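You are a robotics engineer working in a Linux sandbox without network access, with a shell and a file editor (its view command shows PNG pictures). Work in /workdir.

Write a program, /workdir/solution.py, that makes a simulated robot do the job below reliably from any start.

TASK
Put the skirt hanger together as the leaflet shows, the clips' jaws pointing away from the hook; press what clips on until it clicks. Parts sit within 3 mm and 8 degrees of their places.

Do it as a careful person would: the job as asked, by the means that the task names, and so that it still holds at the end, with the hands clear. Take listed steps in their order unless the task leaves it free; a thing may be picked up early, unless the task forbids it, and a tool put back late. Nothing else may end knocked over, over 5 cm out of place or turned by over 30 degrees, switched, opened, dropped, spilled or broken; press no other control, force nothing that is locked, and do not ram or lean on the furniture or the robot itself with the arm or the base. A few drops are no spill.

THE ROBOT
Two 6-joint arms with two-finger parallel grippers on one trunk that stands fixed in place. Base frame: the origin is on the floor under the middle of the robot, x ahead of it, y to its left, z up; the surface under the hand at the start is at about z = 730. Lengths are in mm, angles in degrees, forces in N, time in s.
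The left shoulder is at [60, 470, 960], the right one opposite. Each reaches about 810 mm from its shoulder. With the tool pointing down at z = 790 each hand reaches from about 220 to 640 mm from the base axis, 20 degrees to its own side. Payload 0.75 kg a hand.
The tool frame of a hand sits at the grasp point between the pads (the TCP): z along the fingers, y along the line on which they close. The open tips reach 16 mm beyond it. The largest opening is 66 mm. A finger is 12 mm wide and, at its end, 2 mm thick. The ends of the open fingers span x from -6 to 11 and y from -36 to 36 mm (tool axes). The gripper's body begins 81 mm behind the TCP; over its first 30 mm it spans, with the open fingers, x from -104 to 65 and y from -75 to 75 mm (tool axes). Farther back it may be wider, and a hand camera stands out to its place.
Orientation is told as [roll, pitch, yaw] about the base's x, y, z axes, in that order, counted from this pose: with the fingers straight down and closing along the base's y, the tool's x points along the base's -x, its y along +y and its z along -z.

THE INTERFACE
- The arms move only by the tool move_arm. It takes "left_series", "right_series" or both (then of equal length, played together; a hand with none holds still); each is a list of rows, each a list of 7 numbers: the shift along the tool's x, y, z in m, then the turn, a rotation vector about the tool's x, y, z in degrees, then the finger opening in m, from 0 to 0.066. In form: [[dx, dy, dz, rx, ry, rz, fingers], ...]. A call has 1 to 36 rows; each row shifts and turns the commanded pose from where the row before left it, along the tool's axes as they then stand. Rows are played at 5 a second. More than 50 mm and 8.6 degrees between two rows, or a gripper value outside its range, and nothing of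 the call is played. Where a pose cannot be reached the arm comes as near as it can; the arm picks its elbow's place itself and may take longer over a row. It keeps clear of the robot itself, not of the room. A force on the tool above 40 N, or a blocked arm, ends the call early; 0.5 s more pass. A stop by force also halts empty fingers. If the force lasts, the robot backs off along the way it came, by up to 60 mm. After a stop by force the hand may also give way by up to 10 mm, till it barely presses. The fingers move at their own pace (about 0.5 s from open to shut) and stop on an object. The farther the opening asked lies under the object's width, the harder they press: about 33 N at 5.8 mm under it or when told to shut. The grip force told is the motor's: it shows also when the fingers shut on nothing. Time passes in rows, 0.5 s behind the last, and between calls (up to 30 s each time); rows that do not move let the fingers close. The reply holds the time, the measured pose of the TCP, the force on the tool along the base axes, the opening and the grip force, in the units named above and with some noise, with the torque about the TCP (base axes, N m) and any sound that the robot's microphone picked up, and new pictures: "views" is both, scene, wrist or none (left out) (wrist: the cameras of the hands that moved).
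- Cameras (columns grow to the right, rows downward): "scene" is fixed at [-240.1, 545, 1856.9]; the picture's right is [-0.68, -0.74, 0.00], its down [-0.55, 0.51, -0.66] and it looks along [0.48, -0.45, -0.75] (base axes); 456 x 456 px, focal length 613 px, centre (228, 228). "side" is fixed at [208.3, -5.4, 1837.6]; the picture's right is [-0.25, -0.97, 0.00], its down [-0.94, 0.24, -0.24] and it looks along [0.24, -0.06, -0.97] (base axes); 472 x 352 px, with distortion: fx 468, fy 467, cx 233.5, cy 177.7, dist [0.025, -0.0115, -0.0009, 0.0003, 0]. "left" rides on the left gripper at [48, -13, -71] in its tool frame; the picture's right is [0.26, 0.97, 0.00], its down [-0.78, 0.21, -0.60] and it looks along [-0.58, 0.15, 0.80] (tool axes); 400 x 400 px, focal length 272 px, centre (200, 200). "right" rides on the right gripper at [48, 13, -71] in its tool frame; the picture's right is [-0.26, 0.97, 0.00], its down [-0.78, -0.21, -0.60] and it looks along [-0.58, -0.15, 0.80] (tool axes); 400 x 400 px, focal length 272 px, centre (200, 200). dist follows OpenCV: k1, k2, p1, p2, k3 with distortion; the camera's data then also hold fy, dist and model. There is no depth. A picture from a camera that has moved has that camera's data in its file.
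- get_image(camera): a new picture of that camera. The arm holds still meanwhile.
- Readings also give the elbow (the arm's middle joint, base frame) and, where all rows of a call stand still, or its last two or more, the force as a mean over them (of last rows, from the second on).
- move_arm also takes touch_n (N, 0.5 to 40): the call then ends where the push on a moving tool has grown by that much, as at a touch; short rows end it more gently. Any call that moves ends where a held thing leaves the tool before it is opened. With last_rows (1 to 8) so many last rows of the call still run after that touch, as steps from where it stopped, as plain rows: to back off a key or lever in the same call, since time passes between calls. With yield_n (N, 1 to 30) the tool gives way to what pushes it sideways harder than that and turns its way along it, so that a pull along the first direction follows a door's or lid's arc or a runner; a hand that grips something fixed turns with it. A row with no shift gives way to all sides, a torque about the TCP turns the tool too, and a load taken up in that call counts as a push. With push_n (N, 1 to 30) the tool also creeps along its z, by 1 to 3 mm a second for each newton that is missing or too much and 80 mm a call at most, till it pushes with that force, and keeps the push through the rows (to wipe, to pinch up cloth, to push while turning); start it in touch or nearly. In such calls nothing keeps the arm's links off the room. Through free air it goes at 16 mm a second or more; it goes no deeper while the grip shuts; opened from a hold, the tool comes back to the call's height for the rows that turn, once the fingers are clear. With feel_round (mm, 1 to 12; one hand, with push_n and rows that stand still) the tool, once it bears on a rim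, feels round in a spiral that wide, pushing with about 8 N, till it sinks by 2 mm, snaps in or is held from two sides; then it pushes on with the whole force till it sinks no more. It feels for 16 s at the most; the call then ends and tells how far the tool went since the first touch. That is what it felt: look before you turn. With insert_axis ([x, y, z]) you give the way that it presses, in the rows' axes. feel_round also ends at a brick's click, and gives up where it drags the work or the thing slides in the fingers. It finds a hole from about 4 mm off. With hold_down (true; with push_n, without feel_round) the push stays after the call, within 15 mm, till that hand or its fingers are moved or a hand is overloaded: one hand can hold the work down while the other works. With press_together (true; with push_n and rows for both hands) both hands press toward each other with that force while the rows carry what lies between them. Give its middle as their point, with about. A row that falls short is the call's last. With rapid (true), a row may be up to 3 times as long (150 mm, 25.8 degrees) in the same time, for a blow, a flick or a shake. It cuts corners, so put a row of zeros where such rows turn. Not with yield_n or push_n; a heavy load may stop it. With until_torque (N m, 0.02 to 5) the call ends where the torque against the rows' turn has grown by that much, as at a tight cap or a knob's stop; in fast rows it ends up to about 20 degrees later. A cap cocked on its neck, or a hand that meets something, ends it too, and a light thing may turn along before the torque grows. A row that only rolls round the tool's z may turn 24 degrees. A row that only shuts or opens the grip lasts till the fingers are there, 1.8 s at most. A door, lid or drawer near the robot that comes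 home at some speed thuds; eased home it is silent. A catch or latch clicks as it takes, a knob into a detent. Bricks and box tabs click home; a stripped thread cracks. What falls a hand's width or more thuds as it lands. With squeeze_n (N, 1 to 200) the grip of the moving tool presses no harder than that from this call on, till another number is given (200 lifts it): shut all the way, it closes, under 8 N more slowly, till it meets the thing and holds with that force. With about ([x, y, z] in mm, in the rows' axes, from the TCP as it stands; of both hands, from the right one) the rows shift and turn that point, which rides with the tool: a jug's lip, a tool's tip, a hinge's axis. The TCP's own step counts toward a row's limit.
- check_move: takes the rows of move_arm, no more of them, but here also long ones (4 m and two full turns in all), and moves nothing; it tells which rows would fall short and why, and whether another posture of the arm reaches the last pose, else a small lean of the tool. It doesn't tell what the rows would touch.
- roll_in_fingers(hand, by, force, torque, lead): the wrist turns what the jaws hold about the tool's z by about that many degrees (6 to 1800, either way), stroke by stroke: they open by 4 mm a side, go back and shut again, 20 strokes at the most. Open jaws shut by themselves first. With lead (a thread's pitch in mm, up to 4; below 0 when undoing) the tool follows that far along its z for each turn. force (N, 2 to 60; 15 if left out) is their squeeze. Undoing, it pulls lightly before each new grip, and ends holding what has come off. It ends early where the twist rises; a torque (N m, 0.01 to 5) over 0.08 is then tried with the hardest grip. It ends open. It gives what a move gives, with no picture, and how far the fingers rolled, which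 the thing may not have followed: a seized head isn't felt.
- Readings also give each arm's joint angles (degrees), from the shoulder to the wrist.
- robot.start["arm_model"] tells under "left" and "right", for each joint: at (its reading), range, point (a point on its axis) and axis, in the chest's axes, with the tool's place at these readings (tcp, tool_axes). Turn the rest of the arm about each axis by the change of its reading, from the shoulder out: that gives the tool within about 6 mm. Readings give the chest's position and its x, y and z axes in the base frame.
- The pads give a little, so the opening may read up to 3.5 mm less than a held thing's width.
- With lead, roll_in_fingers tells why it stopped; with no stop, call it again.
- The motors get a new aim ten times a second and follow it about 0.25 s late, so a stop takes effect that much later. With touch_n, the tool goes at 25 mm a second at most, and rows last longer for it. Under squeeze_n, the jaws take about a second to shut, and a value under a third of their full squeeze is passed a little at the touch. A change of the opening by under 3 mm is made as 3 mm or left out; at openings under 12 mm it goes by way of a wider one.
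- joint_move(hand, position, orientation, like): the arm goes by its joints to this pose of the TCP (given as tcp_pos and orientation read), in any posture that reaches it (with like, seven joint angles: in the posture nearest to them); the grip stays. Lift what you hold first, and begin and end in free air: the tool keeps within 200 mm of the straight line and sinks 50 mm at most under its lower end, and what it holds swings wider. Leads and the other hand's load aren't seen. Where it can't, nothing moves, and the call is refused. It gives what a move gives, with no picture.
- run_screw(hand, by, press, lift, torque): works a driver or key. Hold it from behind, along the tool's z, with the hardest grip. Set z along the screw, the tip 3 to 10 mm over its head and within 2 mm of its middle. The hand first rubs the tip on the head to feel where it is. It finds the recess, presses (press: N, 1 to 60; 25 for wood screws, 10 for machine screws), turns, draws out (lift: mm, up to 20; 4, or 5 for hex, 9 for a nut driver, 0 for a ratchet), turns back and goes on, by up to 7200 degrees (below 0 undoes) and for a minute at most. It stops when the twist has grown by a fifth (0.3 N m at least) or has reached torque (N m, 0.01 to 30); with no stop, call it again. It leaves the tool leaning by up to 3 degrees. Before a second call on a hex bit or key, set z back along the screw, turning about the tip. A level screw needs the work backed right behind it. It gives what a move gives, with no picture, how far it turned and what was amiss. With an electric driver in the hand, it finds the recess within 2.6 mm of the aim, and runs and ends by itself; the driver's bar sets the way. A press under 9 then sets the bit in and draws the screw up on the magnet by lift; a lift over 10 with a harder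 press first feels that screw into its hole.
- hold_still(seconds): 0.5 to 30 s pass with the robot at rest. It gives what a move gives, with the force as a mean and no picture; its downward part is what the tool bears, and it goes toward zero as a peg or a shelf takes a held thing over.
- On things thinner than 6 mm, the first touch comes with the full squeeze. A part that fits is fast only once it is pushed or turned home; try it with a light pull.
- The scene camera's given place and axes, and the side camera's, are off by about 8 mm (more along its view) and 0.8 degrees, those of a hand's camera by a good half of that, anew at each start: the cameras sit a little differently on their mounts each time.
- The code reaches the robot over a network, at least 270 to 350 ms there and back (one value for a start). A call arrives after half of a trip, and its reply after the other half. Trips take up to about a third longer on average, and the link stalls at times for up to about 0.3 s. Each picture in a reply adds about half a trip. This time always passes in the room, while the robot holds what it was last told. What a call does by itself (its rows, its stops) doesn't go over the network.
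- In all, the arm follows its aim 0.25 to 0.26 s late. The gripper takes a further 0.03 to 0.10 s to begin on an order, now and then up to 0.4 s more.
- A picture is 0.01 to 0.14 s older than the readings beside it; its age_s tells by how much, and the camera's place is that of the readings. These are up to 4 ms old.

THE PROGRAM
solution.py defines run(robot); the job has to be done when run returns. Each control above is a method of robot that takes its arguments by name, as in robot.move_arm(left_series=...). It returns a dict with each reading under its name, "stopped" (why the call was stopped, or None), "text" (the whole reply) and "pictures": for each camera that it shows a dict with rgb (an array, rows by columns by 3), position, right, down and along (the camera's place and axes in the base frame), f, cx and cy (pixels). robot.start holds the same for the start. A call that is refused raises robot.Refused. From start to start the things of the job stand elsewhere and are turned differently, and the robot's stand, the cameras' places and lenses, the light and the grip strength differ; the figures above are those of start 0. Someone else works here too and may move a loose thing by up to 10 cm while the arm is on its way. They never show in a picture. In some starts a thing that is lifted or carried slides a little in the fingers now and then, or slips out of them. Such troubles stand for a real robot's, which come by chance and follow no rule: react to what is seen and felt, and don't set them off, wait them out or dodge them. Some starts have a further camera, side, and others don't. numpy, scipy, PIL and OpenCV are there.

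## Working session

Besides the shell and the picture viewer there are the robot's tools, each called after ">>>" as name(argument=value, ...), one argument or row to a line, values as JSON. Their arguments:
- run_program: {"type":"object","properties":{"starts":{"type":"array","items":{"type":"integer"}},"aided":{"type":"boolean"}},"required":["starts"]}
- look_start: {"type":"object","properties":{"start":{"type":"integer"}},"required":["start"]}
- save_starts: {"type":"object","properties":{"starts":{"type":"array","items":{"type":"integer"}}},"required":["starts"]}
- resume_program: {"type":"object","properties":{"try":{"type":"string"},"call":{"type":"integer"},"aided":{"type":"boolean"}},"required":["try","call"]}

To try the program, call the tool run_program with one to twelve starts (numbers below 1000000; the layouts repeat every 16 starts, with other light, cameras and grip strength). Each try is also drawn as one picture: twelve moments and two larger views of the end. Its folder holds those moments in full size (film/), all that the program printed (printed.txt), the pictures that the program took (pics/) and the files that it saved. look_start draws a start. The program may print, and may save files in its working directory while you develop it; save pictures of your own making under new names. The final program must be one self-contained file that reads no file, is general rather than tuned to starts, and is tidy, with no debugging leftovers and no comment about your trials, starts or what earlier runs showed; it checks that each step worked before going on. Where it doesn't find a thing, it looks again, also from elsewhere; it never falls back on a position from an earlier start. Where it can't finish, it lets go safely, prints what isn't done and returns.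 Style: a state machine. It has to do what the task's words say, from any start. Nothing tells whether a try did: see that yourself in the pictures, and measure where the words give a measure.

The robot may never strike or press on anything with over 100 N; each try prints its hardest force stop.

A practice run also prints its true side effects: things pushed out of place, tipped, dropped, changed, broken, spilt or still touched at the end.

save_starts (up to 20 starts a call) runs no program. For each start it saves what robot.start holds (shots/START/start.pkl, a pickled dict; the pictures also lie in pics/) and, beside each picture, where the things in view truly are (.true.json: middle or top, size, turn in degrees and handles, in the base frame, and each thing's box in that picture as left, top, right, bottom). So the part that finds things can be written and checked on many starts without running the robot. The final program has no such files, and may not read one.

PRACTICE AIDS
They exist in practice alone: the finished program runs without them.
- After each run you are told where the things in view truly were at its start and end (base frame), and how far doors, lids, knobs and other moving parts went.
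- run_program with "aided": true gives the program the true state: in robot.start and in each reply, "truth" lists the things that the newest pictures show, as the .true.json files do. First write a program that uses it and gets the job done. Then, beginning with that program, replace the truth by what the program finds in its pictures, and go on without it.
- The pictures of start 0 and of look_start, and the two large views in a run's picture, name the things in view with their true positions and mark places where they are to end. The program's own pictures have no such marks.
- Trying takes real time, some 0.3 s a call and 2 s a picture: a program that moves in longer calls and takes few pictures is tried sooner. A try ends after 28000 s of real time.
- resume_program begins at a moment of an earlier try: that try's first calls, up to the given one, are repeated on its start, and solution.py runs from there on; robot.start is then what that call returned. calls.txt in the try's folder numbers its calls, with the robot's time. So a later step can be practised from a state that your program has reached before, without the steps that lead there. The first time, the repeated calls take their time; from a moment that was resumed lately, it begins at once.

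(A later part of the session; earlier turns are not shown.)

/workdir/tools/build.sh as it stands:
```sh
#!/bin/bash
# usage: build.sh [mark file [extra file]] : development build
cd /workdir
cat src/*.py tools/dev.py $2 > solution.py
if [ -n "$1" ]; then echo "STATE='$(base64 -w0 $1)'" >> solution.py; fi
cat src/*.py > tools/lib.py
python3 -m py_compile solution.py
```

```bash
cd /workdir && cat src/h_job.py
```

```text
# ---------------------------------------------------------------------------- the job


class Job(Work):
    """The state machine: each state is a method that returns the next one."""
    PATIENCE = 200  # states for one step

    def __init__(self, robot):
        super().__init__(robot)
        self.checkpoint = self.set_up  # where the work goes on after a setback
        self.resume = self.touch_table  # where it goes on after the frame has been brought back
        self.lane = self.home = self.area = None
        self.part, self.leads = None, []  # where the next part is thought to lie, and where else it may
        self.astray = self.located = False
        self.effort = self.looks = self.tries = self.presses = self.pushes = 0

    def run(self):
        state = self.set_up
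        while state:
            log("STATE", state.__name__, STEPS[self.done % len(STEPS)][0])
            self.effort += 1
            try:
                state = self.give_up() if self.effort > self.PATIENCE else state()
            except (Setback, self.robot.Refused):
                log("SETBACK", WHERE())
                state = self.recover

    # ------------------------------------------------------------------------ getting ready

    def set_up(self):
        """Calibrate the arms in turn, until both have seen the frame in one place."""
        lays = {}
        for arm in self.arms:
            arm.resume()
        for arm in (self.right, self.left) * 3:
            if arm in lays and self.tie(arm, lays[arm]):
                self.checkpoint, self.effort = self.map_table, 0
                return self.map_table
            if not self.locate(arm, 2 if arm in lays else 6):
                break
            lays[arm] = len(self.lays) - 1
        self.effort += 80
        return self.set_up

    def map_table(self):
        """Find the trays and the parts, and a place between the trays where both arms reach the frame."""
        right, left = self.survey(self.right, -430), self.survey(self.left, 240)
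        trays = [plan.layer(GREEN, TRAY) > 0.5 for plan in (right, left)]
        right_ys, left_ys = (Plan.Y[tray.sum(1) > 40, 0] for tray in trays)
        if not (len(right_ys) and len(left_ys)):
            self.effort += 80
            return self.map_table
        far = Plan.X[0, trays[0].sum(0) > 40].max()
        self.lane = (right_ys.max() + left_ys.min()) / 2
        self.home = flat(370, np.clip(-110, right_ys.max() + 175, left_ys.min() - 168), TABLE, -90)
        self.area = ((Plan.Y > right_ys.min() - 100) & (Plan.Y < left_ys.max() + 100)
                     & (Plan.X < far + np.where(Plan.Y < right_ys.max(), 70, 10)))
        for arm, ys in ((self.right, right_ys), (self.left, left_ys)):
            arm.berth, arm.wall, arm.leaflet = ys.mean(), right_ys.min() - 165, (far + 15, right_ys.max() + 20)
        log("trays", right_ys[[0, -1]], left_ys[[0, -1]], far)
        for name, kind in KINDS.items():
            count = sum(n == name for n, _ in STEPS)
            known = [act(T, corners) for n, T in self.lying if KINDS[n].stuff == kind.stuff
                     for *_, corners in SHAPES[n].blocks]
            found = (left if name in STAGES else right).spot(SHAPES[name], kind.stuff, kind.lying, kind.top,
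                                                             kind.period, count, self.area, known)
            self.loose[name] = sorted((T for score, T in found if score > 0.3), key=lambda T: -apart(T, self.home))
            log(name, [(round(float(s), 2), P(T)) for s, T in found])
        self.checkpoint, self.effort = self.find_frame, 0
        return self.bring_frame

    def find_frame(self):
        """Look for the frame all over the table, with a hand that is free."""
        free = [arm for arm in self.arms if not arm.laden]
        self.located = self.locate(self.right if self.right in free and self.effort < 100 else free[0], 2)
        self.effort += 6 if self.located else 80
        return self.bring_frame if self.located else self.find_frame

    def bring_frame(self):
        """Drag the frame to its place, unless the held part's target is still in reach."""
        laden = self.right.laden or self.left.laden
        if laden and self.reaches(self.arm, self.arm.tool, self.target @ self.move.grasp):
            return self.carry
        if self.off_home() > (10 if laden or self.drags else 20):
            return self.bring_frame if self.drag_frame(self.frame_way(self.home, self.lane)) else self.find_frame
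        self.drags = 0
        return self.carry if laden else self.resume

    def off_home(self):
        """How far the frame is from its place, in mm or in half degrees."""
        return max(apart(self.frame, self.home), 2 * abs(wrap(yaw_of(self.frame) - yaw_of(self.home))))

    def touch_table(self):
        """Feel how high the table is for each hand."""
        for arm in self.arms:
            self.other(arm).park()
            point = act(self.frame, (-70 * arm.side, 0, 0))
            arm.opening = OPEN
            arm.travel(arm.over(point, arm.bearing(point), 90), look=True)
            if not self.see_frame(arm, (3, 3, 2, 0.5, 0.5, 1)):
                return self.find_frame
            for x, y in ((-95, -40), (-40, 30)):
                self.sound(arm, act(levelled(self.frame, TABLE), (x * arm.side, y, 0)))
            log("error", arm.error)
        self.checkpoint, self.located, self.effort = self.search, False, 0
        mark(self, "ready")
        return self.choose

    # ------------------------------------------------------------------------ taking a part

    def choose(self):
        """Decide which part is next. One that has gone astray comes first, since it may be in the way."""
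        if self.done == len(STEPS):
            return self.finish
        if self.off_home() > (40 if self.astray else 20):
            self.resume = self.search if self.astray else self.choose
            return self.bring_frame
        loose, grasp = self.loose[self.name], pinch(self.kind.point, self.kind.yaw)
        if loose and not self.leads and not self.astray:
            loose[:] = sorted(loose, key=lambda T: min(5, self.room(T @ grasp, self.kind.width)))
            self.leads = [loose.pop()]
        if not self.leads:
            return self.search
        self.part = self.leads.pop()
        return self.inspect

    def search(self):
        """Look for the part: first around where it was last, then over each third of the table."""
        kind, rounds = self.kind, self.looks % 4
        self.looks += 1
        self.astray &= rounds < 3
        if rounds == 0 and self.part is not None:
            plan = self.look_around(self.nearest(self.part), self.part[:3, 3])
        else:
            sides = [(self.right, -430), (self.right, -160), (self.left, 240)]
            plan = self.survey(*sides[::-1 if self.name in STAGES else 1][rounds - 1])
            self.effort += 8
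        known = [act(T, corners) for name, T in self.placed + self.lying if KINDS[name].stuff == kind.stuff
                 for *_, corners in SHAPES[name].blocks]
        found = plan.spot(self.shape, kind.stuff, TRAY + 3, kind.top, kind.period, 3, self.area, known)
        self.leads = [T for score, T in found[::-1] if score > max(0.4, 0.7 * found[0][0])]
        log("found", [(round(float(s), 2), P(T)) for s, T in found])
        return self.choose

    def inspect(self):
        """Find the part's exact pose from near by, and decide which hand takes it and how."""
        part, move = self.part, None
        for look in range(3):
            move = self.route(part) if tilt_of(part) < 5 else None
            arm = move.arm if move else self.nearest(part)
            point = act(part, self.kind.point)
            self.other(arm).park()
            arm.opening = OPEN
            if move:
                part = move.source
                log("move", arm.name, move.cost, P(move.source), P(move.grasp), move.final)
                goal = self.lookout(arm, raised(levelled(part, part[2, 3]) @ move.grasp, 32))
            else:
                goal = arm.over(point + rot(UP * arm.bearing(point)) @ (20, 0, 0), arm.bearing(point), 60)
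            if goal is None:
                return self.choose
            arm.travel(goal, look=True)
            view, others = arm.view(), [(self.hanger, self.frame)]
            fit = self.fit_lying(view, part, others)
            log("inspect", fit.share, fit.seen, P(fit.pose), TRUE(self.name, fit.pose))
            if fit.share < 0.55 or fit.seen < 30 or self.is_placed(fit.pose):
                return self.choose
            if self.pushes < 3 and self.miss(fit.pose)[0] < 2.5 and tilt_of(fit.pose) < 20:
                self.move = self.route(self.frame @ self.seat)
                return self.check if self.move else self.find_frame
            change, flattened = inv(part) @ fit.pose, self.flatten(view, fit.pose, others)
            part = fit.pose if flattened is None else flattened
            self.find_rim(view, part)
            room = self.room(part @ move.grasp, move.width) if move else np.inf
            log("level", P(part), flattened is not None, room, len(self.rim))
            if np.linalg.norm(change[:2, 3]) < 6 and np.linalg.norm(rotvec(change[:3, :3])) < 20 and (look or room > 3):
                break
        else:
            move = None
        self.part = part
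        self.loose[self.name] = [T for T in self.loose[self.name] if apart(T, part) > 10]
        cramped = room < 3 and apart(part, self.frame @ self.stage) > 15
        if flattened is None or not move or cramped or self.fumbles % 3 == 2:
            move = self.rescue(part)
            log("RESCUE", move and (move.arm.name, round(move.cost), P(move.source @ move.grasp), move.width,
                                    P(move.target), P(move.target @ move.grasp)))
            if not move:
                return self.choose
            self.part = move.source
            self.other(move.arm).park()
            move.arm.opening = OPEN
            move.arm.travel(raised(move.source @ move.grasp, 35))
        self.move = move
        return self.pick

    def is_placed(self, part):
        return any(name == self.name and apart(T, part) < 8 and tilt_of(part) < 10 for name, T in self.placed)

    def pick(self):
        """Take the part, and note how it sits in the fingers."""
        arm, grasp, width = self.arm, self.move.grasp, self.move.width
        goal = self.part @ grasp
        bottom, top = self.shape.heights(self.part)
        arm.opening = min(OPEN, width + 2 * np.clip(self.room(goal, width) - 1.5, 3.5, 7.5))
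        arm.go(raised(goal, 25), step=20)
        self.fumbles += 1
        arm.descend(goal, min(20, top - act(goal, TIP)[2] + 3))
        log("at", untwist(inv(goal) @ arm.tool), arm.force, arm.opening)
        arm.grip(0, look=True)
        log("grip", arm.width, arm.force)
        if not width - 3.5 < arm.width < width + 1.2:
            log("WIDTH", arm.width)
            return self.recover
        off = untwist(pose(-TIP) @ inv(arm.tool) @ goal @ pose(TIP))
        part = arm.tool @ pose(TIP) @ twist(off * (1, 0, 1, 0, 1, 0)) @ pose(-TIP) @ inv(grasp)
        self.appears = inv(arm.tool) @ part
        for _ in range(2):
            fit = self.fit_held(self.appears)
            self.appears = inv(arm.tool) @ fit.pose
        if self.move.final and self.name == "clip":
            if self.fit_held(self.appears @ flat(0, 1.8, 0, 180), 2).share > fit.share:
                log("FLIPPED")
                return self.recover
        off = untwist(pose(-TIP) @ self.appears @ inv(part) @ arm.tool @ pose(TIP))
        log("appears", off, fit.share)
        self.held = flat(*TIP, off[5]) @ pose(-TIP) @ inv(arm.tool) @ part
        self.taken = self.held, self.appears
        self.leads, self.astray = [], False
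        self.fumbles = self.tries = self.looks = self.presses = self.pushes = 0
        self.left.heard = self.right.heard = ""
        arm.hang = arm.tool[2, 3] - bottom + (6 if tilt_of(self.part) > 20 else 0)
        return self.lift

    def lift(self):
        """Lift the part. If it is caught on the hanger and takes that along, put it down again."""
        arm, start = self.arm, self.arm.tool
        on_seat = self.miss(self.part)[0] < 15 or not self.move.final and apart(self.part, self.frame) < 170
        arm.lift(25, look=on_seat)
        if on_seat and self.frame_is_gone(arm, [(self.shape, arm.tool @ self.held)]):
            log("CAUGHT")
            arm.go(start, step=4, free=False)
            self.let_go(12)
            self.resume, self.fumbles, self.astray = self.search, 1, True
            return self.find_frame
        return self.carry

    # ------------------------------------------------------------------------ putting it in its place

    def carry(self):
        """Bring the part near its place, and look at both."""
        arm, expected = self.arm, self.target
        if not self.reaches(arm, arm.tool, self.over_target(0)):
            return self.set_aside
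        self.other(arm).park()
        goal = self.lookout(arm, self.over_target(self.hover()), self.kind.aside)
        if apart(arm.tool, self.over_target(0)) < 20:
            arm.go(goal, step=12, look=True, free=False)
        else:
            arm.travel(goal, look=True)
        if not self.holding():
            return self.dropped
        seen, located, self.located = self.see_held(), self.located, False
        others = [(self.shape, arm.tool @ self.held)]
        if self.frame_is_gone(arm, others) and not located:
            return self.find_frame
        if apart(expected, self.target) > 12:
            return self.carry
        if not self.move.final:
            return self.lay_down
        if self.name not in ("clip", "marker"):
            others += [(SHAPES[name], T) for name, T in self.placed]
            self.see_frame(arm, (1, 1, 0.1, 0.07, 0.07, 0.4), pose(act(arm.tool, (30, 0, 40))), others, SHAPES["frame"])
        return self.insert if seen else self.set_aside

    def set_aside(self):
        """Choose a place where the held part can be laid down and taken anew."""
        part = self.arm.tool @ self.held
        move = self.easiest(self.asides(self.arm, part, inv(self.held), self.move.width, 0, list(self.rests(part))))
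        self.move = move or self.move._replace(target=inv(self.frame) @ levelled(part, LOW - 15), final=False)
        return self.carry if move else self.lay_down

    def lay_down(self):
        arm = self.arm
        arm.go(self.over_target(max(15, self.hover())))
        arm.settle(self.over_target(15), 2)
        arm.go(self.over_target(-1), step=4, free=False)
        log("laid", self.standing())
        up = np.eye(3)[np.abs(self.target[2, :3]).argmax()]
        centre = self.target @ pose(self.shape.centre)
        fallen = pose(centre[:3, 3], rot(righting(centre, up * np.sign(centre[2, :3]))) @ centre[:3, :3])
        fallen = fallen @ pose(-self.shape.centre)
        self.part = raised(fallen, self.shape.heights(self.target)[0] - self.shape.heights(fallen)[0])
        self.leads, self.astray, self.layings = [self.part], True, self.layings + 1
        self.let_go(12)
        return self.choose

    def insert(self):
        """Lower the part onto its seat. Each further try aims a little farther off."""
        arm, kind = self.arm, self.kind
        spread = min(1.3, 0.25 * max(0, self.tries - 1))
        offset = flat(*self.random.normal(size=2) * spread, 0, self.random.normal() * 0.25 * spread)
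        arm.go(self.over_target(self.hover(), offset), step=20)
        for _ in range(6):
            arm.go(self.over_target(kind.rim + 4, offset), step=6)
            miss = self.standing() - untwist(offset)
            if np.hypot(miss[0], miss[1]) + max(kind.span) * np.radians(abs(miss[5])) < 0.9:
                break
        log("hover", self.standing(), HOVER(self))
        arm.go(self.over_target(max(-2, kind.rim - 6), offset), step=1.5, free=False)
        log("probe", self.standing(), arm.force)
        limit = kind.on + min(1.5, 0.3 * self.tries)
        if self.standing()[2] < max(kind.rim - 2, limit + 2):
            arm.go(self.over_target(-2, offset), step=2, free=False)
            log("down", self.standing(), arm.force)
        return self.press if self.standing()[2] < limit else self.retry

    def press(self):
        """Press the part home and let go of it, unless it still stands too high or has yet to click."""
        self.part, self.astray = self.target, True
        for _ in range(2 * (self.name == "marker")):
            if abs(self.standing()[1]) > 0.7:
                self.arm.go(self.over_target(self.standing()[2] + 0.5), free=False)
                log("slid", self.standing(), self.arm.force)
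        self.presses += 1
        self.press_on(min(30, 18 + 6 * self.presses) if self.kind.clicks else 6)
        if not self.clicked() and (self.standing()[2] > self.kind.on or self.kind.clicks and self.presses < 3):
            return self.retry
        log("IN", self.name, self.tries)
        self.let_go(7)
        return self.check

    def retry(self):
        """Lift the part off what it has missed."""
        self.tries += 1
        self.arm.lift(self.hover() - self.standing()[2], look=True)
        if not self.holding():
            return self.dropped
        return self.carry if self.tries < 10 else self.set_aside

    def push_home(self):
        """Press on the part with the tips of the shut fingers."""
        arm = self.arm
        self.pushes += 1
        goal = self.target @ pose((0, self.kind.middle, self.kind.top), self.move.grasp[:3, :3]) @ pose(-TIP)
        arm.opening = 0
        arm.go(raised(goal, 20))
        arm.settle(raised(goal, 6), 1.2)
        arm.go(goal, step=2, free=False)
        self.press_on(min(30, 18 + 6 * self.pushes) if self.kind.clicks else 9)
        arm.lift(20)
        arm.opening = OPEN
        return self.check

    def press_on(self, limit):
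        """Press ever harder, until it clicks or the force has reached the limit."""
        arm, command = self.arm, self.arm.command
        for _ in range(round(limit / 6)):
            if not self.clicked():
                arm.bear_down(6)
                log("press", self.standing(), arm.force)
        arm.play([command])

    def let_go(self, play):
        arm = self.arm
        arm.hang = None
        arm.grip(arm.width + play)
        arm.lift(20 + 15 * abs(arm.tool[2, 1]))
        arm.opening = OPEN

    def check(self):
        """See that the part is on its seat, and that it has clicked if it clips on."""
        arm, located, self.located = self.arm, self.located, False
        self.other(arm).park()
        goal = self.lookout(arm, raised(self.target @ self.move.grasp, 32))
        (arm.go if apart(arm.tool, self.target) < 60 else arm.travel)(goal, look=True)
        if self.frame_is_gone(arm, [(self.shape, self.target)]) and not located:
            self.resume = self.check
            return self.find_frame
        fit = self.fit_lying(arm.view(), self.target, attempts=0 if self.clicked() else 30)
        log("CHECK", self.name, fit.share, untwist(inv(self.target) @ fit.pose), TRUE(self.name, self.target))
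        beside, above = self.miss(fit.pose)
        in_place = fit.share > 0.45 and beside < 3.5
        if not self.clicked() and (self.kind.clicks or not in_place or above > 2 + self.kind.rim / 2):
            self.part, self.astray = self.target, True
            self.pushes += 3 * (not in_place)
            return self.push_home if self.pushes < 3 else self.search
        self.done += 1
        self.hanger = hanger_shape(self.done)
        self.part, self.leads, self.astray = None, [], False
        self.effort = self.looks = self.pushes = self.layings = 0
        self.left.heard = self.right.heard = ""
        mark(self, self.done)
        return self.choose

    # ------------------------------------------------------------------------ setbacks and the end

    def dropped(self):
        """The fingers have lost the part."""
        log("DROPPED", P(self.arm.tool @ self.held))
        self.part, self.astray = levelled(self.arm.tool @ self.held, TRAY), True
        self.let_go(self.move.width + 10)
        return self.check if self.move.final and apart(self.part, self.target) < 10 else self.search

    def recover(self):
        """Get the hands clear after a stop or a bad grasp, and go on from what they hold."""
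        for arm in self.arms:
            if not arm.laden and arm.tool[2, 3] < CLEAR - 20:
                self.astray = self.move is not None
                arm.grip(arm.width + 8)
                arm.lift(30)
            if not arm.laden:
                arm.opening = OPEN
        if not (self.left.laden or self.right.laden):
            return self.check if self.clicked() and self.move and self.move.final else self.checkpoint
        self.arm.grip(0)
        if not self.holding():
            return self.dropped
        self.arm.lift(max(5, LOW + self.arm.hang - self.arm.tool[2, 3]))
        return self.bring_frame

    def give_up(self):
        """Put down what is held, and tell what is left to do."""
        print("Not done:", ", ".join(name for name, _ in STEPS[self.done:]) or "moving the hands away")
        for arm in self.arms:
            with suppress(Setback, self.robot.Refused):
                if arm.laden:
                    arm.go(raised(arm.tool, TABLE + arm.hang - arm.tool[2, 3]), step=5, free=False, touch_n=8)
            with suppress(Setback, self.robot.Refused):
                arm.hang = None
                arm.grip(arm.width + 15)
                arm.park()

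    def finish(self):
        self.checkpoint = self.finish
        for arm in self.arms:
            arm.park()
        print("The hanger is assembled.")


def run(robot):
    Job(robot).run()
```

```bash
cd /workdir && cat tools/dev.py exp/drops.py tools/offline.py tools/show.sh tools/sum.py
```

```text
# ---- DEV
import builtins, pickle, traceback, base64, time as _time
LOGF=open('out.txt','w'); DATA=[]; VIEWS=[]; FITS=[]; SPY=[]; JOB=[]
def log(*a):
    builtins.print('#%d'%(SPY[0].n if SPY else 0),*[np.round(x,2) if isinstance(x,(np.ndarray,float,np.floating)) else [round(float(y),2) for y in x] if isinstance(x,list) and x and isinstance(x[0],float) else x for x in a],file=LOGF); LOGF.flush()
np.set_printoptions(suppress=True,linewidth=220,precision=2)
class Spy:
    def __init__(s,robot): s.r=robot; s.start=robot.start; s.Refused=robot.Refused; s.n=0; s.calls=[('start',{},robot.start)]; SPY[:]=[s]
    def __getattr__(s,k):
        def f(**kw):
            try: r=getattr(s.r,k)(**kw)
            except s.Refused as e:
                log('     REFUSED',k,e); raise
            s.n+=1; s.calls.append((k,kw,{a:b for a,b in r.items() if a!='pictures'}))
            extra={a:b for a,b in r.items() if not any(a.startswith(p) for p in('left_','right_','chest','time','text','pictures','truth','stopped')) and 'joints allow' not in a and 'stops so far' not in a}
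            if r.get('stopped') or extra: log('     t=%s'%r.get('time'),k,'STOP' if r.get('stopped') else '',r.get('stopped') or '',extra)
            return r
        return f
    def dump(s):
        pickle.dump((s.calls,DATA,VIEWS,FITS),open('log.pkl','wb'))
def truth(robot,name=None):
    for k,kw,r in reversed(robot.calls):
        if r.get('truth'):
            t=r['truth']; t=t['things'] if isinstance(t,dict) else t
            return [x for x in t if name is None or x['name'].endswith(name)]
    return []
def TRUE(name,T):
    t=truth(SPY[0],name)
    if not t: return ''
    t=min(t,key=lambda x:np.hypot(*(np.array(x['centre'][:2])-T[:2,3])))
    return 'true(%d %d %d y%d t%d)'%(*t['centre'][:2],t['foot_top_z'][0],t['yaw'],t['tilt'])
def REL(name,frame,part):
    fr=truth(SPY[0],'frame'); ps=truth(SPY[0],name)
    if not(fr and ps): return ''
    Tf=flat(*fr[0]['centre'][:2],730,fr[0]['yaw']); est=inv(frame)@part
    tr=min((inv(Tf)@flat(*p['centre'][:2],p['foot_top_z'][0],p['yaw']) for p in ps),key=lambda T:apart(T,est))
    return 'bias(%.1f %.1f %.1f y%.1f)'%(*(est-tr)[:3,3],wrap(yaw_of(est)-yaw_of(tr),180))
def P(T): return '(%.1f %.1f %.1f y%.1f t%.1f)'%(*T[:3,3],yaw_of(T),tilt_of(T))
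_view=Arm.view
def _spy_view(self):
    v=_view(self); v.id=len(VIEWS)
    VIEWS.append(dict(n=SPY[0].n,arm=self.name,camera=v.camera,white=v.white,tool=self.tool,width=self.width,q=self.q,error=self.error,picture=self.reply['pictures'][self.name]))
    return v
Arm.view=_spy_view
_fit=View.fit
def _spy_fit(self,shape,guess,sigma,pivot=None,others=()):
    f=_fit(self,shape,guess,sigma,pivot,others)
    if hasattr(self,'id'):
        nm=lambda s:([k for k in SHAPES if SHAPES[k] is s]+['hanger%d'%JOB[0].done])[0]
        FITS.append(dict(view=self.id,shape=nm(shape),guess=guess,sigma=np.array(sigma),pivot=pivot,others=[(nm(s),T) for s,T in others],pose=f.pose,share=f.share,seen=f.seen))
    return f
View.fit=_spy_fit
def WHERE():
    import sys
    return ' '.join('%s:%d'%(f.name,f.lineno) for f in traceback.extract_tb(sys.exc_info()[2])[1:])
def HOVER(J):
    if not truth(SPY[0]): return ''
    J.arm.look(); return REL(J.name,J.frame,J.arm.tool@J.held)
class _Pickler(pickle.Pickler):
    def persistent_id(s,o):
        if o is SPY[0]: return 'robot'
        if isinstance(o,Plan): return 'plan'
        for c in (Move,Sighting,Touch,Arm,Chain,Shape):
            if o is c: return c.__name__
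class _Unpickler(pickle.Unpickler):
    def persistent_load(s,k): return SPY[0] if k=='robot' else None if k=='plan' else globals()[k]
def mark(J,tag):
    keep=[a.reply for a in J.arms]
    for a in J.arms: a.reply={}
    st={k:v for k,v in J.__dict__.items() if k not in('hanger','checkpoint','set_up','resume')}
    with open('mark_%s.pkl'%tag,'wb') as f: _Pickler(f).dump(st)
    for a,r in zip(J.arms,keep): a.reply=r
    log('MARK',tag,'t=',SPY[0].calls[-1][2].get('time'),'cpu %.0f'%_time.process_time())
STATE=None
def run(robot):
    robot=Spy(robot)
    try:
        if STATE:
            import io
            J=Job.__new__(Job); J.__dict__.update(robot=robot); J.__dict__.update(_Unpickler(io.BytesIO(base64.b64decode(STATE))).load()); JOB[:]=[J]
            J.hanger=hanger_shape(J.done)
            for a in J.arms: a.read({**robot.start,'pictures':{}})
            J.set_up=J.choose; J.checkpoint=J.resume=J.search
        else:
            J=Job(robot); JOB[:]=[J]
        J.run()
    except Exception: log(traceback.format_exc())
    log('END',JOB[0].done,'t=',robot.calls[-1][2].get('time'),'cpu %.0f'%_time.process_time())
    robot.dump()


# ---- practice harness: drop the held part on its way
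_carry=Job.carry; _DROPS=set(); _RNG=[]
CHANCE=dict(bar=0.25,strip=0.4,clip=0.3,hook=0.8,plate=0.8,marker=0.8,cap=0.6)
def carry(self):
    if not _RNG: _RNG.append(np.random.default_rng(int(self.robot.start['pictures']['left']['rgb'].sum()) if 'left' in self.robot.start.get('pictures',{}) else 1))
    rng=_RNG[0]; key=(self.done,self.move.final)
    if key not in _DROPS and self.layings<2:
        _DROPS.add(key)
        if rng.random()<CHANCE[self.name] and self.reaches(self.arm,self.arm.tool,self.over_target(0)):
            arm=self.arm; self.other(arm).park()
            goal=self.over_target(0); level=LOW+arm.hang
            arm.go(raised(arm.tool,level-arm.tool[2,3]))
            line=arm.line(arm.q,raised(goal,level-goal[2,3]),35,True)
            if line:
                k=int(rng.integers(1,len(line)+1))
                arm.play(arm.aims(line[:k])[0],rest=0)
                long=self.shape.size.max()>100
                tilt=rng.normal(size=3)*(22,22,0) if not long else (arm.tool@self.held)[:3,self.shape.size.argmax()]*rng.normal()*20+rng.normal(size=3)*(4,4,0)
                tip=act(arm.tool,TIP); T=pose(tip+UP*rng.uniform(0,12),rot(np.clip(tilt,-35,35)))@pose(-tip)@arm.tool
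                if arm.joints(T) is not None and arm.line(arm.q,T) is not None:
                    arm.play(arm.aims(arm.line(arm.q,T))[0],rest=0)
                log('TESTDROP',self.name,P(arm.tool@self.held))
                arm.grip(arm.width+14); arm.grip(0)
                raise Setback
    return _carry(self)
Job.carry=carry
import sys,pickle,types
sys.path.insert(0,'/workdir/tools')
import lib
from see import *
class Fake:
    class Refused(Exception): pass
class U(pickle.Unpickler):
    def persistent_load(s,k): return Fake() if k=='robot' else None if k=='plan' else getattr(lib,k)
lib.log=lambda *a:None
def job(run,tag):
    J=Job.__new__(Job); J.__dict__.update(U(open(f'/workdir/runs/{run}/mark_{tag}.pkl','rb')).load()); return J
show () 
{ 
    awk -v a=$2 -v b=$3 '{n=substr($1,2)+0} n>=a && n<=b' runs/$1/out.txt | grep -Ev "STATE|^#[0-9]+ (level|see frame|hover|press|appears|held) " | cut -c1-${W:-185};
    echo
}
"""sum.py RUNPREFIX: one compact line per start"""
import sys,glob,re
for r in sorted(glob.glob('/workdir/runs/%s*'%sys.argv[1]),key=lambda r:int(r.split('start')[1])):
    try: L=open(r+'/out.txt').read().split('\n')
    except OSError: print(r,'no out'); continue
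    o=[];last=0;ev=[]
    for l in L:
        m=re.match(r'#(\d+) (.*)',l)
        if not m:
            if 'Error' in l: ev.append(l[:80])
            continue
        n,t=int(m[1]),m[2]
        if t.startswith('MARK'):
            o.append('%s:%d%s'%(t.split()[1][:2],n-last,'['+' '.join(ev)+']' if ev else '')); last=n; ev=[]
        elif t.startswith('END'): o.append('|| %s %s'%(' '.join(ev),'#%d '%n+t))
        elif t.startswith('IN '):
            k=int(t.split()[2])
            if k: ev.append('t%d'%k)
        elif t.startswith('STATE'):
            s=t.split()[1]
            if s in('search','find_frame','push_home','set_aside','give_up'): ev.append({'search':'s','find_frame':'ff','push_home':'ph','set_aside':'aside','give_up':'GIVEUP'}[s])
        elif 'STOP' in t: ev.append('STOP@%d'%n)
        elif 'thud' in t: ev.append('thud@%d'%n)
        elif t.split()[0] in('TESTDROP','DROPPED','SETBACK','WIDTH','FLIPPED','CAUGHT','UNSEEN','RESCUE','REFUSED'): ev.append(t.split()[0][:5]+'@%d'%n)
    s=' '.join(o)
    s=re.sub(r'\b(s|ph|ff)(?: \1\b)+',lambda m:'%s*%d'%(m[1],len(m[0].split())),s)
    print(r.split('/')[-1],s)
```

```bash
cd /workdir && tools/build.sh && grep -c TESTDROP solution.py; ls runs | tail -5; df -h /workdir | tail -1; du -sh runs
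```

```text
0
038_start146
039_start200
039_start201
039_start202
039_start203
/dev/vda        252G  8.7G   73G  11% /
7.1G	runs
```

>>> run_program(
  starts=[147,148,149,150,151,152,153,154,156,158],
)

```text
start 147: the program ran to its end; ended at 1087 s after 445 calls; force stops 0; side effects: none; picture: runs/040_start147/film.png
truly, at the start (base frame, mm): hanger frame middle [399.0, -101.0, 741.0], turned -87.0 degrees; clip bar middle [450.0, 180.0, 748.0], turned 0.0 degrees; clip bar middle [450.0, 223.0, 748.0], turned 0.0 degrees; clip bar middle [450.0, 266.0, 748.0], turned 0.0 degrees; side strip middle [450.0, 310.0, 747.0], turned -90.0 degrees; side strip middle [450.0, 356.0, 747.0], turned -90.0 degrees; skirt clip middle [335.0, -321.0, 745.0], turned -86.0 degrees; skirt clip middle [335.0, -394.0, 745.0], turned -95.0 degrees; skirt clip middle [335.0, -470.0, 745.0], turned -88.0 degrees; skirt clip middle [413.0, -321.0, 745.0], turned -86.0 degrees; skirt clip middle [413.0, -394.0, 745.0], turned -95.0 degrees; skirt clip middle [413.0, -470.0, 745.0], turned -88.0 degrees; hanger hook middle [534.0, -340.0, 746.0], turned -90.0 degrees; head plate middle [472.0, -455.0, 739.0], turned -90.0 degrees; size marker middle [523.0, -455.0, 743.0], turned -90.0 degrees; corner cap middle [575.0, -425.0, 742.0], turned 0.0 degrees
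truly, at the end (base frame, mm): hanger frame middle [385.0, -90.0, 741.0], turned -89.0 degrees; clip bar middle [420.0, -89.0, 743.0], turned -89.0 degrees; clip bar middle [360.0, -90.0, 743.0], turned -89.0 degrees; clip bar middle [300.0, -91.0, 743.0], turned -89.0 degrees; side strip middle [362.0, -225.0, 749.0], turned -89.0 degrees; side strip middle [358.0, 45.0, 749.0], turned -89.0 degrees; skirt clip middle [411.0, -164.0, 743.0], turned -89.0 degrees; skirt clip middle [349.0, -15.0, 743.0], turned -89.0 degrees; skirt clip middle [289.0, -16.0, 743.0], turned -89.0 degrees; skirt clip middle [409.0, -14.0, 743.0], turned -89.0 degrees; skirt clip middle [291.0, -166.0, 743.0], turned -89.0 degrees; skirt clip middle [351.0, -165.0, 743.0], turned -90.0 degrees; hanger hook middle [515.0, -86.0, 742.0], turned -87.0 degrees; head plate middle [470.0, -88.0, 751.0], turned -89.0 degrees; size marker middle [498.0, -87.0, 744.0], turned -89.0 degrees; corner cap middle [468.0, 47.0, 745.0], turned -28.0 degrees
The hanger is assembled.

start 148: the program ran to its end; ended at 1166 s after 468 calls; force stops 0; side effects: none; picture: runs/040_start148/film.png
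truly, at the start (base frame, mm): hanger frame middle [500.0, -30.0, 741.0], turned 92.0 degrees; clip bar middle [433.0, 180.0, 748.0], turned -2.0 degrees; clip bar middle [434.0, 223.0, 748.0], turned -2.0 degrees; clip bar middle [436.0, 266.0, 748.0], turned -2.0 degrees; side strip middle [437.0, 310.0, 747.0], turned -92.0 degrees; side strip middle [438.0, 356.0, 747.0], turned -92.0 degrees; skirt clip middle [334.0, -349.0, 745.0], turned -81.0 degrees; skirt clip middle [341.0, -422.0, 745.0], turned -90.0 degrees; skirt clip middle [348.0, -498.0, 745.0], turned -83.0 degrees; skirt clip middle [412.0, -342.0, 745.0], turned -81.0 degrees; skirt clip middle [415.0, -440.0, 745.0], turned -54.0 degrees; skirt clip middle [426.0, -491.0, 745.0], turned -83.0 degrees; hanger hook middle [535.0, -350.0, 746.0], turned -85.0 degrees; head plate middle [483.0, -471.0, 739.0], turned -85.0 degrees; size marker middle [534.0, -466.0, 743.0], turned -85.0 degrees; corner cap middle [568.0, -429.0, 742.0], turned 26.0 degrees
truly, at the end (base frame, mm): hanger frame middle [385.0, -100.0, 741.0], turned -90.0 degrees; clip bar middle [421.0, -100.0, 743.0], turned -90.0 degrees; clip bar middle [360.0, -100.0, 743.0], turned -90.0 degrees; clip bar middle [300.0, -99.0, 743.0], turned 90.0 degrees; side strip middle [359.0, -235.0, 749.0], turned -90.0 degrees; side strip middle [361.0, 35.0, 749.0], turned -90.0 degrees; skirt clip middle [410.0, -175.0, 743.0], turned -91.0 degrees; skirt clip middle [351.0, -25.0, 743.0], turned -90.0 degrees; skirt clip middle [290.0, -175.0, 743.0], turned -90.0 degrees; skirt clip middle [411.0, -26.0, 743.0], turned -90.0 degrees; skirt clip middle [291.0, -25.0, 743.0], turned -91.0 degrees; skirt clip middle [350.0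, -175.0, 743.0], turned -91.0 degrees; hanger hook middle [515.0, -101.0, 742.0], turned -90.0 degrees; head plate middle [470.0, -101.0, 751.0], turned 90.0 degrees; size marker middle [498.0, -101.0, 744.0], turned 89.0 degrees; corner cap middle [471.0, 34.0, 745.0], turned 56.0 degrees
The hanger is assembled.

start 149: the program ran to its end; ended at 1235 s after 528 calls; force stops 1, the hardest at 40 N; side effects: none; picture: runs/040_start149/film.png
truly, at the start (base frame, mm): hanger frame middle [443.0, -58.0, 741.0], turned -34.0 degrees; clip bar middle [450.0, 180.0, 748.0], turned 0.0 degrees; clip bar middle [450.0, 223.0, 748.0], turned 0.0 degrees; clip bar middle [450.0, 266.0, 748.0], turned 0.0 degrees; side strip middle [450.0, 310.0, 747.0], turned -90.0 degrees; side strip middle [450.0, 356.0, 747.0], turned -90.0 degrees; skirt clip middle [331.0, -322.0, 745.0], turned -86.0 degrees; skirt clip middle [330.0, -395.0, 745.0], turned -95.0 degrees; skirt clip middle [329.0, -472.0, 745.0], turned -88.0 degrees; skirt clip middle [409.0, -322.0, 745.0], turned -86.0 degrees; skirt clip middle [408.0, -396.0, 745.0], turned -95.0 degrees; skirt clip middle [407.0, -472.0, 745.0], turned -88.0 degrees; hanger hook middle [530.0, -343.0, 746.0], turned -90.0 degrees; head plate middle [466.0, -457.0, 739.0], turned -90.0 degrees; size marker middle [517.0, -458.0, 743.0], turned -90.0 degrees; corner cap middle [570.0, -428.0, 742.0], turned 0.0 degrees
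truly, at the end (base frame, mm): hanger frame middle [375.0, -97.0, 741.0], turned -90.0 degrees; clip bar middle [410.0, -98.0, 743.0], turned -90.0 degrees; clip bar middle [350.0, -97.0, 743.0], turned -90.0 degrees; clip bar middle [290.0, -97.0, 743.0], turned -90.0 degrees; side strip middle [350.0, -232.0, 749.0], turned 90.0 degrees; side strip middle [352.0, 38.0, 749.0], turned -90.0 degrees; skirt clip middle [400.0, -172.0, 743.0], turned -91.0 degrees; skirt clip middle [281.0, -22.0, 743.0], turned -91.0 degrees; skirt clip middle [280.0, -172.0, 743.0], turned -90.0 degrees; skirt clip middle [401.0, -23.0, 743.0], turned -89.0 degrees; skirt clip middle [341.0, -22.0, 743.0], turned -90.0 degrees; skirt clip middle [340.0, -172.0, 743.0], turned -91.0 degrees; hanger hook middle [505.0, -98.0, 742.0], turned -90.0 degrees; head plate middle [461.0, -98.0, 751.0], turned -91.0 degrees; size marker middle [489.0, -98.0, 744.0], turned 90.0 degrees; corner cap middle [461.0, 37.0, 745.0], turned 61.0 degrees
The hanger is assembled.

start 150: the program ran to its end; ended at 1107 s after 462 calls; force stops 0; side effects: none; picture: runs/040_start150/film.png
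truly, at the start (base frame, mm): hanger frame middle [353.0, -116.0, 741.0], turned -81.0 degrees; clip bar middle [400.0, 130.0, 748.0], turned 0.0 degrees; clip bar middle [400.0, 173.0, 748.0], turned 0.0 degrees; clip bar middle [400.0, 216.0, 748.0], turned 0.0 degrees; side strip middle [400.0, 260.0, 747.0], turned -90.0 degrees; side strip middle [400.0, 306.0, 747.0], turned -90.0 degrees; skirt clip middle [285.0, -371.0, 745.0], turned -86.0 degrees; skirt clip middle [285.0, -444.0, 745.0], turned -95.0 degrees; skirt clip middle [285.0, -520.0, 745.0], turned -88.0 degrees; skirt clip middle [365.0, -385.0, 745.0], turned 135.0 degrees; skirt clip middle [363.0, -444.0, 745.0], turned -95.0 degrees; skirt clip middle [363.0, -520.0, 745.0], turned -88.0 degrees; hanger hook middle [484.0, -390.0, 746.0], turned -90.0 degrees; head plate middle [422.0, -505.0, 739.0], turned -90.0 degrees; size marker middle [473.0, -505.0, 743.0], turned -90.0 degrees; corner cap middle [525.0, -475.0, 742.0], turned 0.0 degrees
truly, at the end (base frame, mm): hanger frame middle [369.0, -100.0, 741.0], turned -80.0 degrees; clip bar middle [404.0, -94.0, 743.0], turned -80.0 degrees; clip bar middle [345.0, -104.0, 743.0], turned -80.0 degrees; clip bar middle [286.0, -114.0, 743.0], turned -80.0 degrees; side strip middle [368.0, -237.0, 749.0], turned -80.0 degrees; side strip middle [322.0, 29.0, 749.0], turned -80.0 degrees; skirt clip middle [382.0, -22.0, 743.0], turned -80.0 degrees; skirt clip middle [289.0, -190.0, 743.0], turned -80.0 degrees; skirt clip middle [263.0, -42.0, 743.0], turned -79.0 degrees; skirt clip middle [348.0, -180.0, 743.0], turned -81.0 degrees; skirt clip middle [407.0, -170.0, 743.0], turned -80.0 degrees; skirt clip middle [322.0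, -32.0, 743.0], turned -81.0 degrees; hanger hook middle [497.0, -78.0, 742.0], turned -80.0 degrees; head plate middle [453.0, -86.0, 751.0], turned 100.0 degrees; size marker middle [481.0, -81.0, 744.0], turned -80.0 degrees; corner cap middle [431.0, 48.0, 745.0], turned -141.0 degrees
The hanger is assembled.

start 151: the program ran to its end; ended at 1438 s after 572 calls; force stops 0; side effects: none; picture: runs/040_start151/film.png
truly, at the start (base frame, mm): hanger frame middle [511.0, -78.0, 741.0], turned 97.0 degrees; clip bar middle [450.0, 180.0, 748.0], turned 0.0 degrees; clip bar middle [450.0, 223.0, 748.0], turned 0.0 degrees; clip bar middle [450.0, 266.0, 748.0], turned 0.0 degrees; side strip middle [450.0, 310.0, 747.0], turned -90.0 degrees; side strip middle [450.0, 356.0, 747.0], turned -90.0 degrees; skirt clip middle [335.0, -321.0, 745.0], turned -86.0 degrees; skirt clip middle [335.0, -394.0, 745.0], turned -95.0 degrees; skirt clip middle [335.0, -470.0, 745.0], turned -88.0 degrees; skirt clip middle [411.0, -322.0, 745.0], turned 108.0 degrees; skirt clip middle [411.0, -412.0, 745.0], turned -83.0 degrees; skirt clip middle [413.0, -470.0, 745.0], turned -88.0 degrees; hanger hook middle [534.0, -340.0, 746.0], turned -90.0 degrees; head plate middle [472.0, -455.0, 739.0], turned -90.0 degrees; size marker middle [523.0, -455.0, 743.0], turned -90.0 degrees; corner cap middle [637.0, -506.0, 737.0], turned 12.0 degrees
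truly, at the end (base frame, mm): hanger frame middle [381.0, -91.0, 741.0], turned -90.0 degrees; clip bar middle [416.0, -91.0, 743.0], turned -90.0 degrees; clip bar middle [356.0, -91.0, 743.0], turned -90.0 degrees; clip bar middle [296.0, -91.0, 743.0], turned -90.0 degrees; side strip middle [355.0, -226.0, 749.0], turned -91.0 degrees; side strip middle [357.0, 44.0, 749.0], turned -90.0 degrees; skirt clip middle [407.0, -16.0, 743.0], turned -90.0 degrees; skirt clip middle [406.0, -166.0, 743.0], turned -91.0 degrees; skirt clip middle [347.0, -16.0, 743.0], turned -90.0 degrees; skirt clip middle [287.0, -16.0, 743.0], turned -90.0 degrees; skirt clip middle [286.0, -165.0, 743.0], turned -91.0 degrees; skirt clip middle [346.0, -166.0, 743.0], turned -91.0 degrees; hanger hook middle [511.0, -91.0, 742.0], turned -89.0 degrees; head plate middle [466.0, -92.0, 751.0], turned -90.0 degrees; size marker middle [494.0, -91.0, 744.0], turned 91.0 degrees; corner cap middle [465.0, -227.0, 745.0], turned -159.0 degrees
The hanger is assembled.

start 152: the program ran to its end; ended at 1152 s after 472 calls; force stops 0; side effects: none; picture: runs/040_start152/film.png
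truly, at the start (base frame, mm): hanger frame middle [399.0, -151.0, 741.0], turned 169.0 degrees; clip bar middle [400.0, 80.0, 748.0], turned 0.0 degrees; clip bar middle [400.0, 123.0, 748.0], turned 0.0 degrees; clip bar middle [400.0, 166.0, 748.0], turned 0.0 degrees; side strip middle [400.0, 210.0, 747.0], turned -90.0 degrees; side strip middle [400.0, 256.0, 747.0], turned -90.0 degrees; skirt clip middle [285.0, -421.0, 745.0], turned -86.0 degrees; skirt clip middle [285.0, -494.0, 745.0], turned -95.0 degrees; skirt clip middle [285.0, -570.0, 745.0], turned -88.0 degrees; skirt clip middle [359.0, -435.0, 745.0], turned 12.0 degrees; skirt clip middle [363.0, -494.0, 745.0], turned -95.0 degrees; skirt clip middle [363.0, -570.0, 745.0], turned -88.0 degrees; hanger hook middle [484.0, -440.0, 746.0], turned -90.0 degrees; head plate middle [422.0, -555.0, 739.0], turned -90.0 degrees; size marker middle [473.0, -555.0, 743.0], turned -90.0 degrees; corner cap middle [525.0, -525.0, 742.0], turned 0.0 degrees
truly, at the end (base frame, mm): hanger frame middle [379.0, -119.0, 741.0], turned -93.0 degrees; clip bar middle [415.0, -120.0, 743.0], turned -93.0 degrees; clip bar middle [355.0, -117.0, 743.0], turned -93.0 degrees; clip bar middle [295.0, -114.0, 743.0], turned -93.0 degrees; side strip middle [347.0, -252.0, 749.0], turned -93.0 degrees; side strip middle [363.0, 18.0, 749.0], turned -93.0 degrees; skirt clip middle [400.0, -195.0, 743.0], turned -93.0 degrees; skirt clip middle [280.0, -188.0, 743.0], turned -93.0 degrees; skirt clip middle [340.0, -191.0, 743.0], turned -94.0 degrees; skirt clip middle [409.0, -45.0, 743.0], turned -93.0 degrees; skirt clip middle [349.0, -42.0, 743.0], turned -93.0 degrees; skirt clip middle [289.0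, -38.0, 743.0], turned -93.0 degrees; hanger hook middle [509.0, -126.0, 742.0], turned -94.0 degrees; head plate middle [465.0, -124.0, 751.0], turned 87.0 degrees; size marker middle [493.0, -125.0, 744.0], turned -92.0 degrees; corner cap middle [473.0, 11.0, 745.0], turned 57.0 degrees
The hanger is assembled.

start 153: the program ran to its end; ended at 1124 s after 504 calls; force stops 0; side effects: none; picture: runs/040_start153/film.png
truly, at the start (base frame, mm): hanger frame middle [408.0, -63.0, 741.0], turned -98.0 degrees; clip bar middle [450.0, 180.0, 748.0], turned 0.0 degrees; clip bar middle [450.0, 223.0, 748.0], turned 0.0 degrees; clip bar middle [450.0, 266.0, 748.0], turned 0.0 degrees; side strip middle [450.0, 310.0, 747.0], turned -90.0 degrees; side strip middle [450.0, 356.0, 747.0], turned -90.0 degrees; skirt clip middle [335.0, -321.0, 745.0], turned -86.0 degrees; skirt clip middle [335.0, -394.0, 745.0], turned -95.0 degrees; skirt clip middle [335.0, -470.0, 745.0], turned -88.0 degrees; skirt clip middle [413.0, -321.0, 745.0], turned -86.0 degrees; skirt clip middle [413.0, -394.0, 745.0], turned -95.0 degrees; skirt clip middle [413.0, -470.0, 745.0], turned -88.0 degrees; hanger hook middle [534.0, -340.0, 746.0], turned -90.0 degrees; head plate middle [472.0, -455.0, 739.0], turned -90.0 degrees; size marker middle [523.0, -455.0, 743.0], turned -90.0 degrees; corner cap middle [595.0, -415.0, 742.0], turned 112.0 degrees
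truly, at the end (base frame, mm): hanger frame middle [373.0, -88.0, 741.0], turned -89.0 degrees; clip bar middle [409.0, -88.0, 743.0], turned -89.0 degrees; clip bar middle [349.0, -88.0, 743.0], turned -90.0 degrees; clip bar middle [288.0, -89.0, 743.0], turned -89.0 degrees; side strip middle [350.0, -223.0, 749.0], turned -89.0 degrees; side strip middle [348.0, 47.0, 749.0], turned -89.0 degrees; skirt clip middle [398.0, -13.0, 743.0], turned -89.0 degrees; skirt clip middle [400.0, -163.0, 743.0], turned -90.0 degrees; skirt clip middle [338.0, -13.0, 743.0], turned -89.0 degrees; skirt clip middle [278.0, -14.0, 743.0], turned -90.0 degrees; skirt clip middle [280.0, -164.0, 743.0], turned -89.0 degrees; skirt clip middle [340.0, -163.0, 743.0], turned -90.0 degrees; hanger hook middle [503.0, -87.0, 742.0], turned -90.0 degrees; head plate middle [459.0, -87.0, 751.0], turned 90.0 degrees; size marker middle [487.0, -87.0, 744.0], turned 91.0 degrees; corner cap middle [460.0, -222.0, 745.0], turned 143.0 degrees
The hanger is assembled.

start 154: the program ran to its end; ended at 1166 s after 483 calls; force stops 0; side effects: none; picture: runs/040_start154/film.png
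truly, at the start (base frame, mm): hanger frame middle [390.0, -46.0, 741.0], turned -40.0 degrees; clip bar middle [400.0, 180.0, 748.0], turned 0.0 degrees; clip bar middle [400.0, 223.0, 748.0], turned 0.0 degrees; clip bar middle [400.0, 266.0, 748.0], turned 0.0 degrees; side strip middle [400.0, 310.0, 747.0], turned -90.0 degrees; side strip middle [400.0, 356.0, 747.0], turned -90.0 degrees; skirt clip middle [284.0, -324.0, 745.0], turned -86.0 degrees; skirt clip middle [283.0, -397.0, 745.0], turned -95.0 degrees; skirt clip middle [283.0, -474.0, 745.0], turned -88.0 degrees; skirt clip middle [362.0, -325.0, 745.0], turned -86.0 degrees; skirt clip middle [361.0, -398.0, 745.0], turned -95.0 degrees; skirt clip middle [361.0, -474.0, 745.0], turned -88.0 degrees; hanger hook middle [483.0, -345.0, 746.0], turned -90.0 degrees; head plate middle [420.0, -459.0, 739.0], turned -90.0 degrees; size marker middle [471.0, -460.0, 743.0], turned -90.0 degrees; corner cap middle [523.0, -430.0, 742.0], turned 0.0 degrees
truly, at the end (base frame, mm): hanger frame middle [382.0, -94.0, 741.0], turned -89.0 degrees; clip bar middle [417.0, -93.0, 743.0], turned -89.0 degrees; clip bar middle [358.0, -94.0, 743.0], turned -89.0 degrees; clip bar middle [298.0, -95.0, 743.0], turned -89.0 degrees; side strip middle [360.0, -229.0, 749.0], turned 91.0 degrees; side strip middle [355.0, 41.0, 749.0], turned -89.0 degrees; skirt clip middle [349.0, -169.0, 743.0], turned -90.0 degrees; skirt clip middle [286.0, -21.0, 743.0], turned -88.0 degrees; skirt clip middle [289.0, -171.0, 743.0], turned -90.0 degrees; skirt clip middle [406.0, -19.0, 743.0], turned -88.0 degrees; skirt clip middle [409.0, -168.0, 743.0], turned -89.0 degrees; skirt clip middle [346.0, -20.0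, 743.0], turned -89.0 degrees; hanger hook middle [512.0, -91.0, 742.0], turned -89.0 degrees; head plate middle [467.0, -92.0, 751.0], turned -89.0 degrees; size marker middle [495.0, -92.0, 744.0], turned -89.0 degrees; corner cap middle [465.0, 43.0, 745.0], turned -149.0 degrees
The hanger is assembled.

start 156: the program ran to its end; ended at 1098 s after 480 calls; force stops 0; side effects: none; picture: runs/040_start156/film.png
truly, at the start (base frame, mm): hanger frame middle [435.0, -35.0, 741.0], turned -147.0 degrees; clip bar middle [450.0, 180.0, 748.0], turned 0.0 degrees; clip bar middle [450.0, 223.0, 748.0], turned 0.0 degrees; clip bar middle [450.0, 266.0, 748.0], turned 0.0 degrees; side strip middle [450.0, 310.0, 747.0], turned -90.0 degrees; side strip middle [450.0, 356.0, 747.0], turned -90.0 degrees; skirt clip middle [335.0, -321.0, 745.0], turned -86.0 degrees; skirt clip middle [335.0, -394.0, 745.0], turned -95.0 degrees; skirt clip middle [335.0, -470.0, 745.0], turned -88.0 degrees; skirt clip middle [414.0, -301.0, 745.0], turned -109.0 degrees; skirt clip middle [438.0, -383.0, 745.0], turned 66.0 degrees; skirt clip middle [413.0, -470.0, 745.0], turned -88.0 degrees; hanger hook middle [534.0, -340.0, 746.0], turned -90.0 degrees; head plate middle [472.0, -455.0, 739.0], turned -90.0 degrees; size marker middle [523.0, -455.0, 743.0], turned -90.0 degrees; corner cap middle [550.0, -412.0, 742.0], turned 99.0 degrees
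truly, at the end (base frame, mm): hanger frame middle [376.0, -92.0, 741.0], turned -90.0 degrees; clip bar middle [411.0, -93.0, 743.0], turned -91.0 degrees; clip bar middle [351.0, -92.0, 743.0], turned -90.0 degrees; clip bar middle [291.0, -92.0, 743.0], turned -91.0 degrees; side strip middle [350.0, -227.0, 749.0], turned 89.0 degrees; side strip middle [353.0, 43.0, 749.0], turned -90.0 degrees; skirt clip middle [401.0, -168.0, 743.0], turned -91.0 degrees; skirt clip middle [341.0, -167.0, 743.0], turned -91.0 degrees; skirt clip middle [281.0, -167.0, 743.0], turned -90.0 degrees; skirt clip middle [402.0, -18.0, 743.0], turned -90.0 degrees; skirt clip middle [342.0, -17.0, 743.0], turned -90.0 degrees; skirt clip middle [282.0, -17.0, 743.0], turned -90.0 degrees; hanger hook middle [506.0, -93.0, 742.0], turned -90.0 degrees; head plate middle [461.0, -93.0, 751.0], turned -90.0 degrees; size marker middle [489.0, -93.0, 744.0], turned 90.0 degrees; corner cap middle [463.0, 42.0, 745.0], turned -172.0 degrees
The hanger is assembled.

start 158: the program ran to its end; ended at 1121 s after 492 calls; force stops 0; side effects: none; picture: runs/040_start158/film.png
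truly, at the start (base frame, mm): hanger frame middle [412.0, -111.0, 741.0], turned -98.0 degrees; clip bar middle [450.0, 130.0, 748.0], turned 0.0 degrees; clip bar middle [450.0, 173.0, 748.0], turned 0.0 degrees; clip bar middle [450.0, 216.0, 748.0], turned 0.0 degrees; side strip middle [450.0, 260.0, 747.0], turned -90.0 degrees; side strip middle [450.0, 306.0, 747.0], turned -90.0 degrees; skirt clip middle [335.0, -371.0, 745.0], turned -86.0 degrees; skirt clip middle [335.0, -444.0, 745.0], turned -95.0 degrees; skirt clip middle [335.0, -520.0, 745.0], turned -88.0 degrees; skirt clip middle [413.0, -371.0, 745.0], turned -86.0 degrees; skirt clip middle [413.0, -444.0, 745.0], turned -95.0 degrees; skirt clip middle [413.0, -520.0, 745.0], turned -88.0 degrees; hanger hook middle [534.0, -390.0, 746.0], turned -90.0 degrees; head plate middle [472.0, -505.0, 739.0], turned -90.0 degrees; size marker middle [523.0, -505.0, 743.0], turned -90.0 degrees; corner cap middle [579.0, -511.0, 742.0], turned -86.0 degrees
truly, at the end (base frame, mm): hanger frame middle [367.0, -112.0, 741.0], turned -90.0 degrees; clip bar middle [403.0, -112.0, 743.0], turned -90.0 degrees; clip bar middle [343.0, -112.0, 743.0], turned -90.0 degrees; clip bar middle [283.0, -111.0, 743.0], turned -90.0 degrees; side strip middle [342.0, -246.0, 749.0], turned -90.0 degrees; side strip middle [344.0, 24.0, 749.0], turned -90.0 degrees; skirt clip middle [393.0, -37.0, 743.0], turned -91.0 degrees; skirt clip middle [272.0, -186.0, 743.0], turned -91.0 degrees; skirt clip middle [332.0, -186.0, 743.0], turned -91.0 degrees; skirt clip middle [392.0, -187.0, 743.0], turned -91.0 degrees; skirt clip middle [333.0, -36.0, 743.0], turned -91.0 degrees; skirt clip middle [273.0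, -36.0, 743.0], turned -91.0 degrees; hanger hook middle [497.0, -112.0, 742.0], turned -89.0 degrees; head plate middle [453.0, -112.0, 751.0], turned 90.0 degrees; size marker middle [481.0, -112.0, 744.0], turned 90.0 degrees; corner cap middle [454.0, 23.0, 745.0], turned -27.0 degrees
The hanger is assembled.
```

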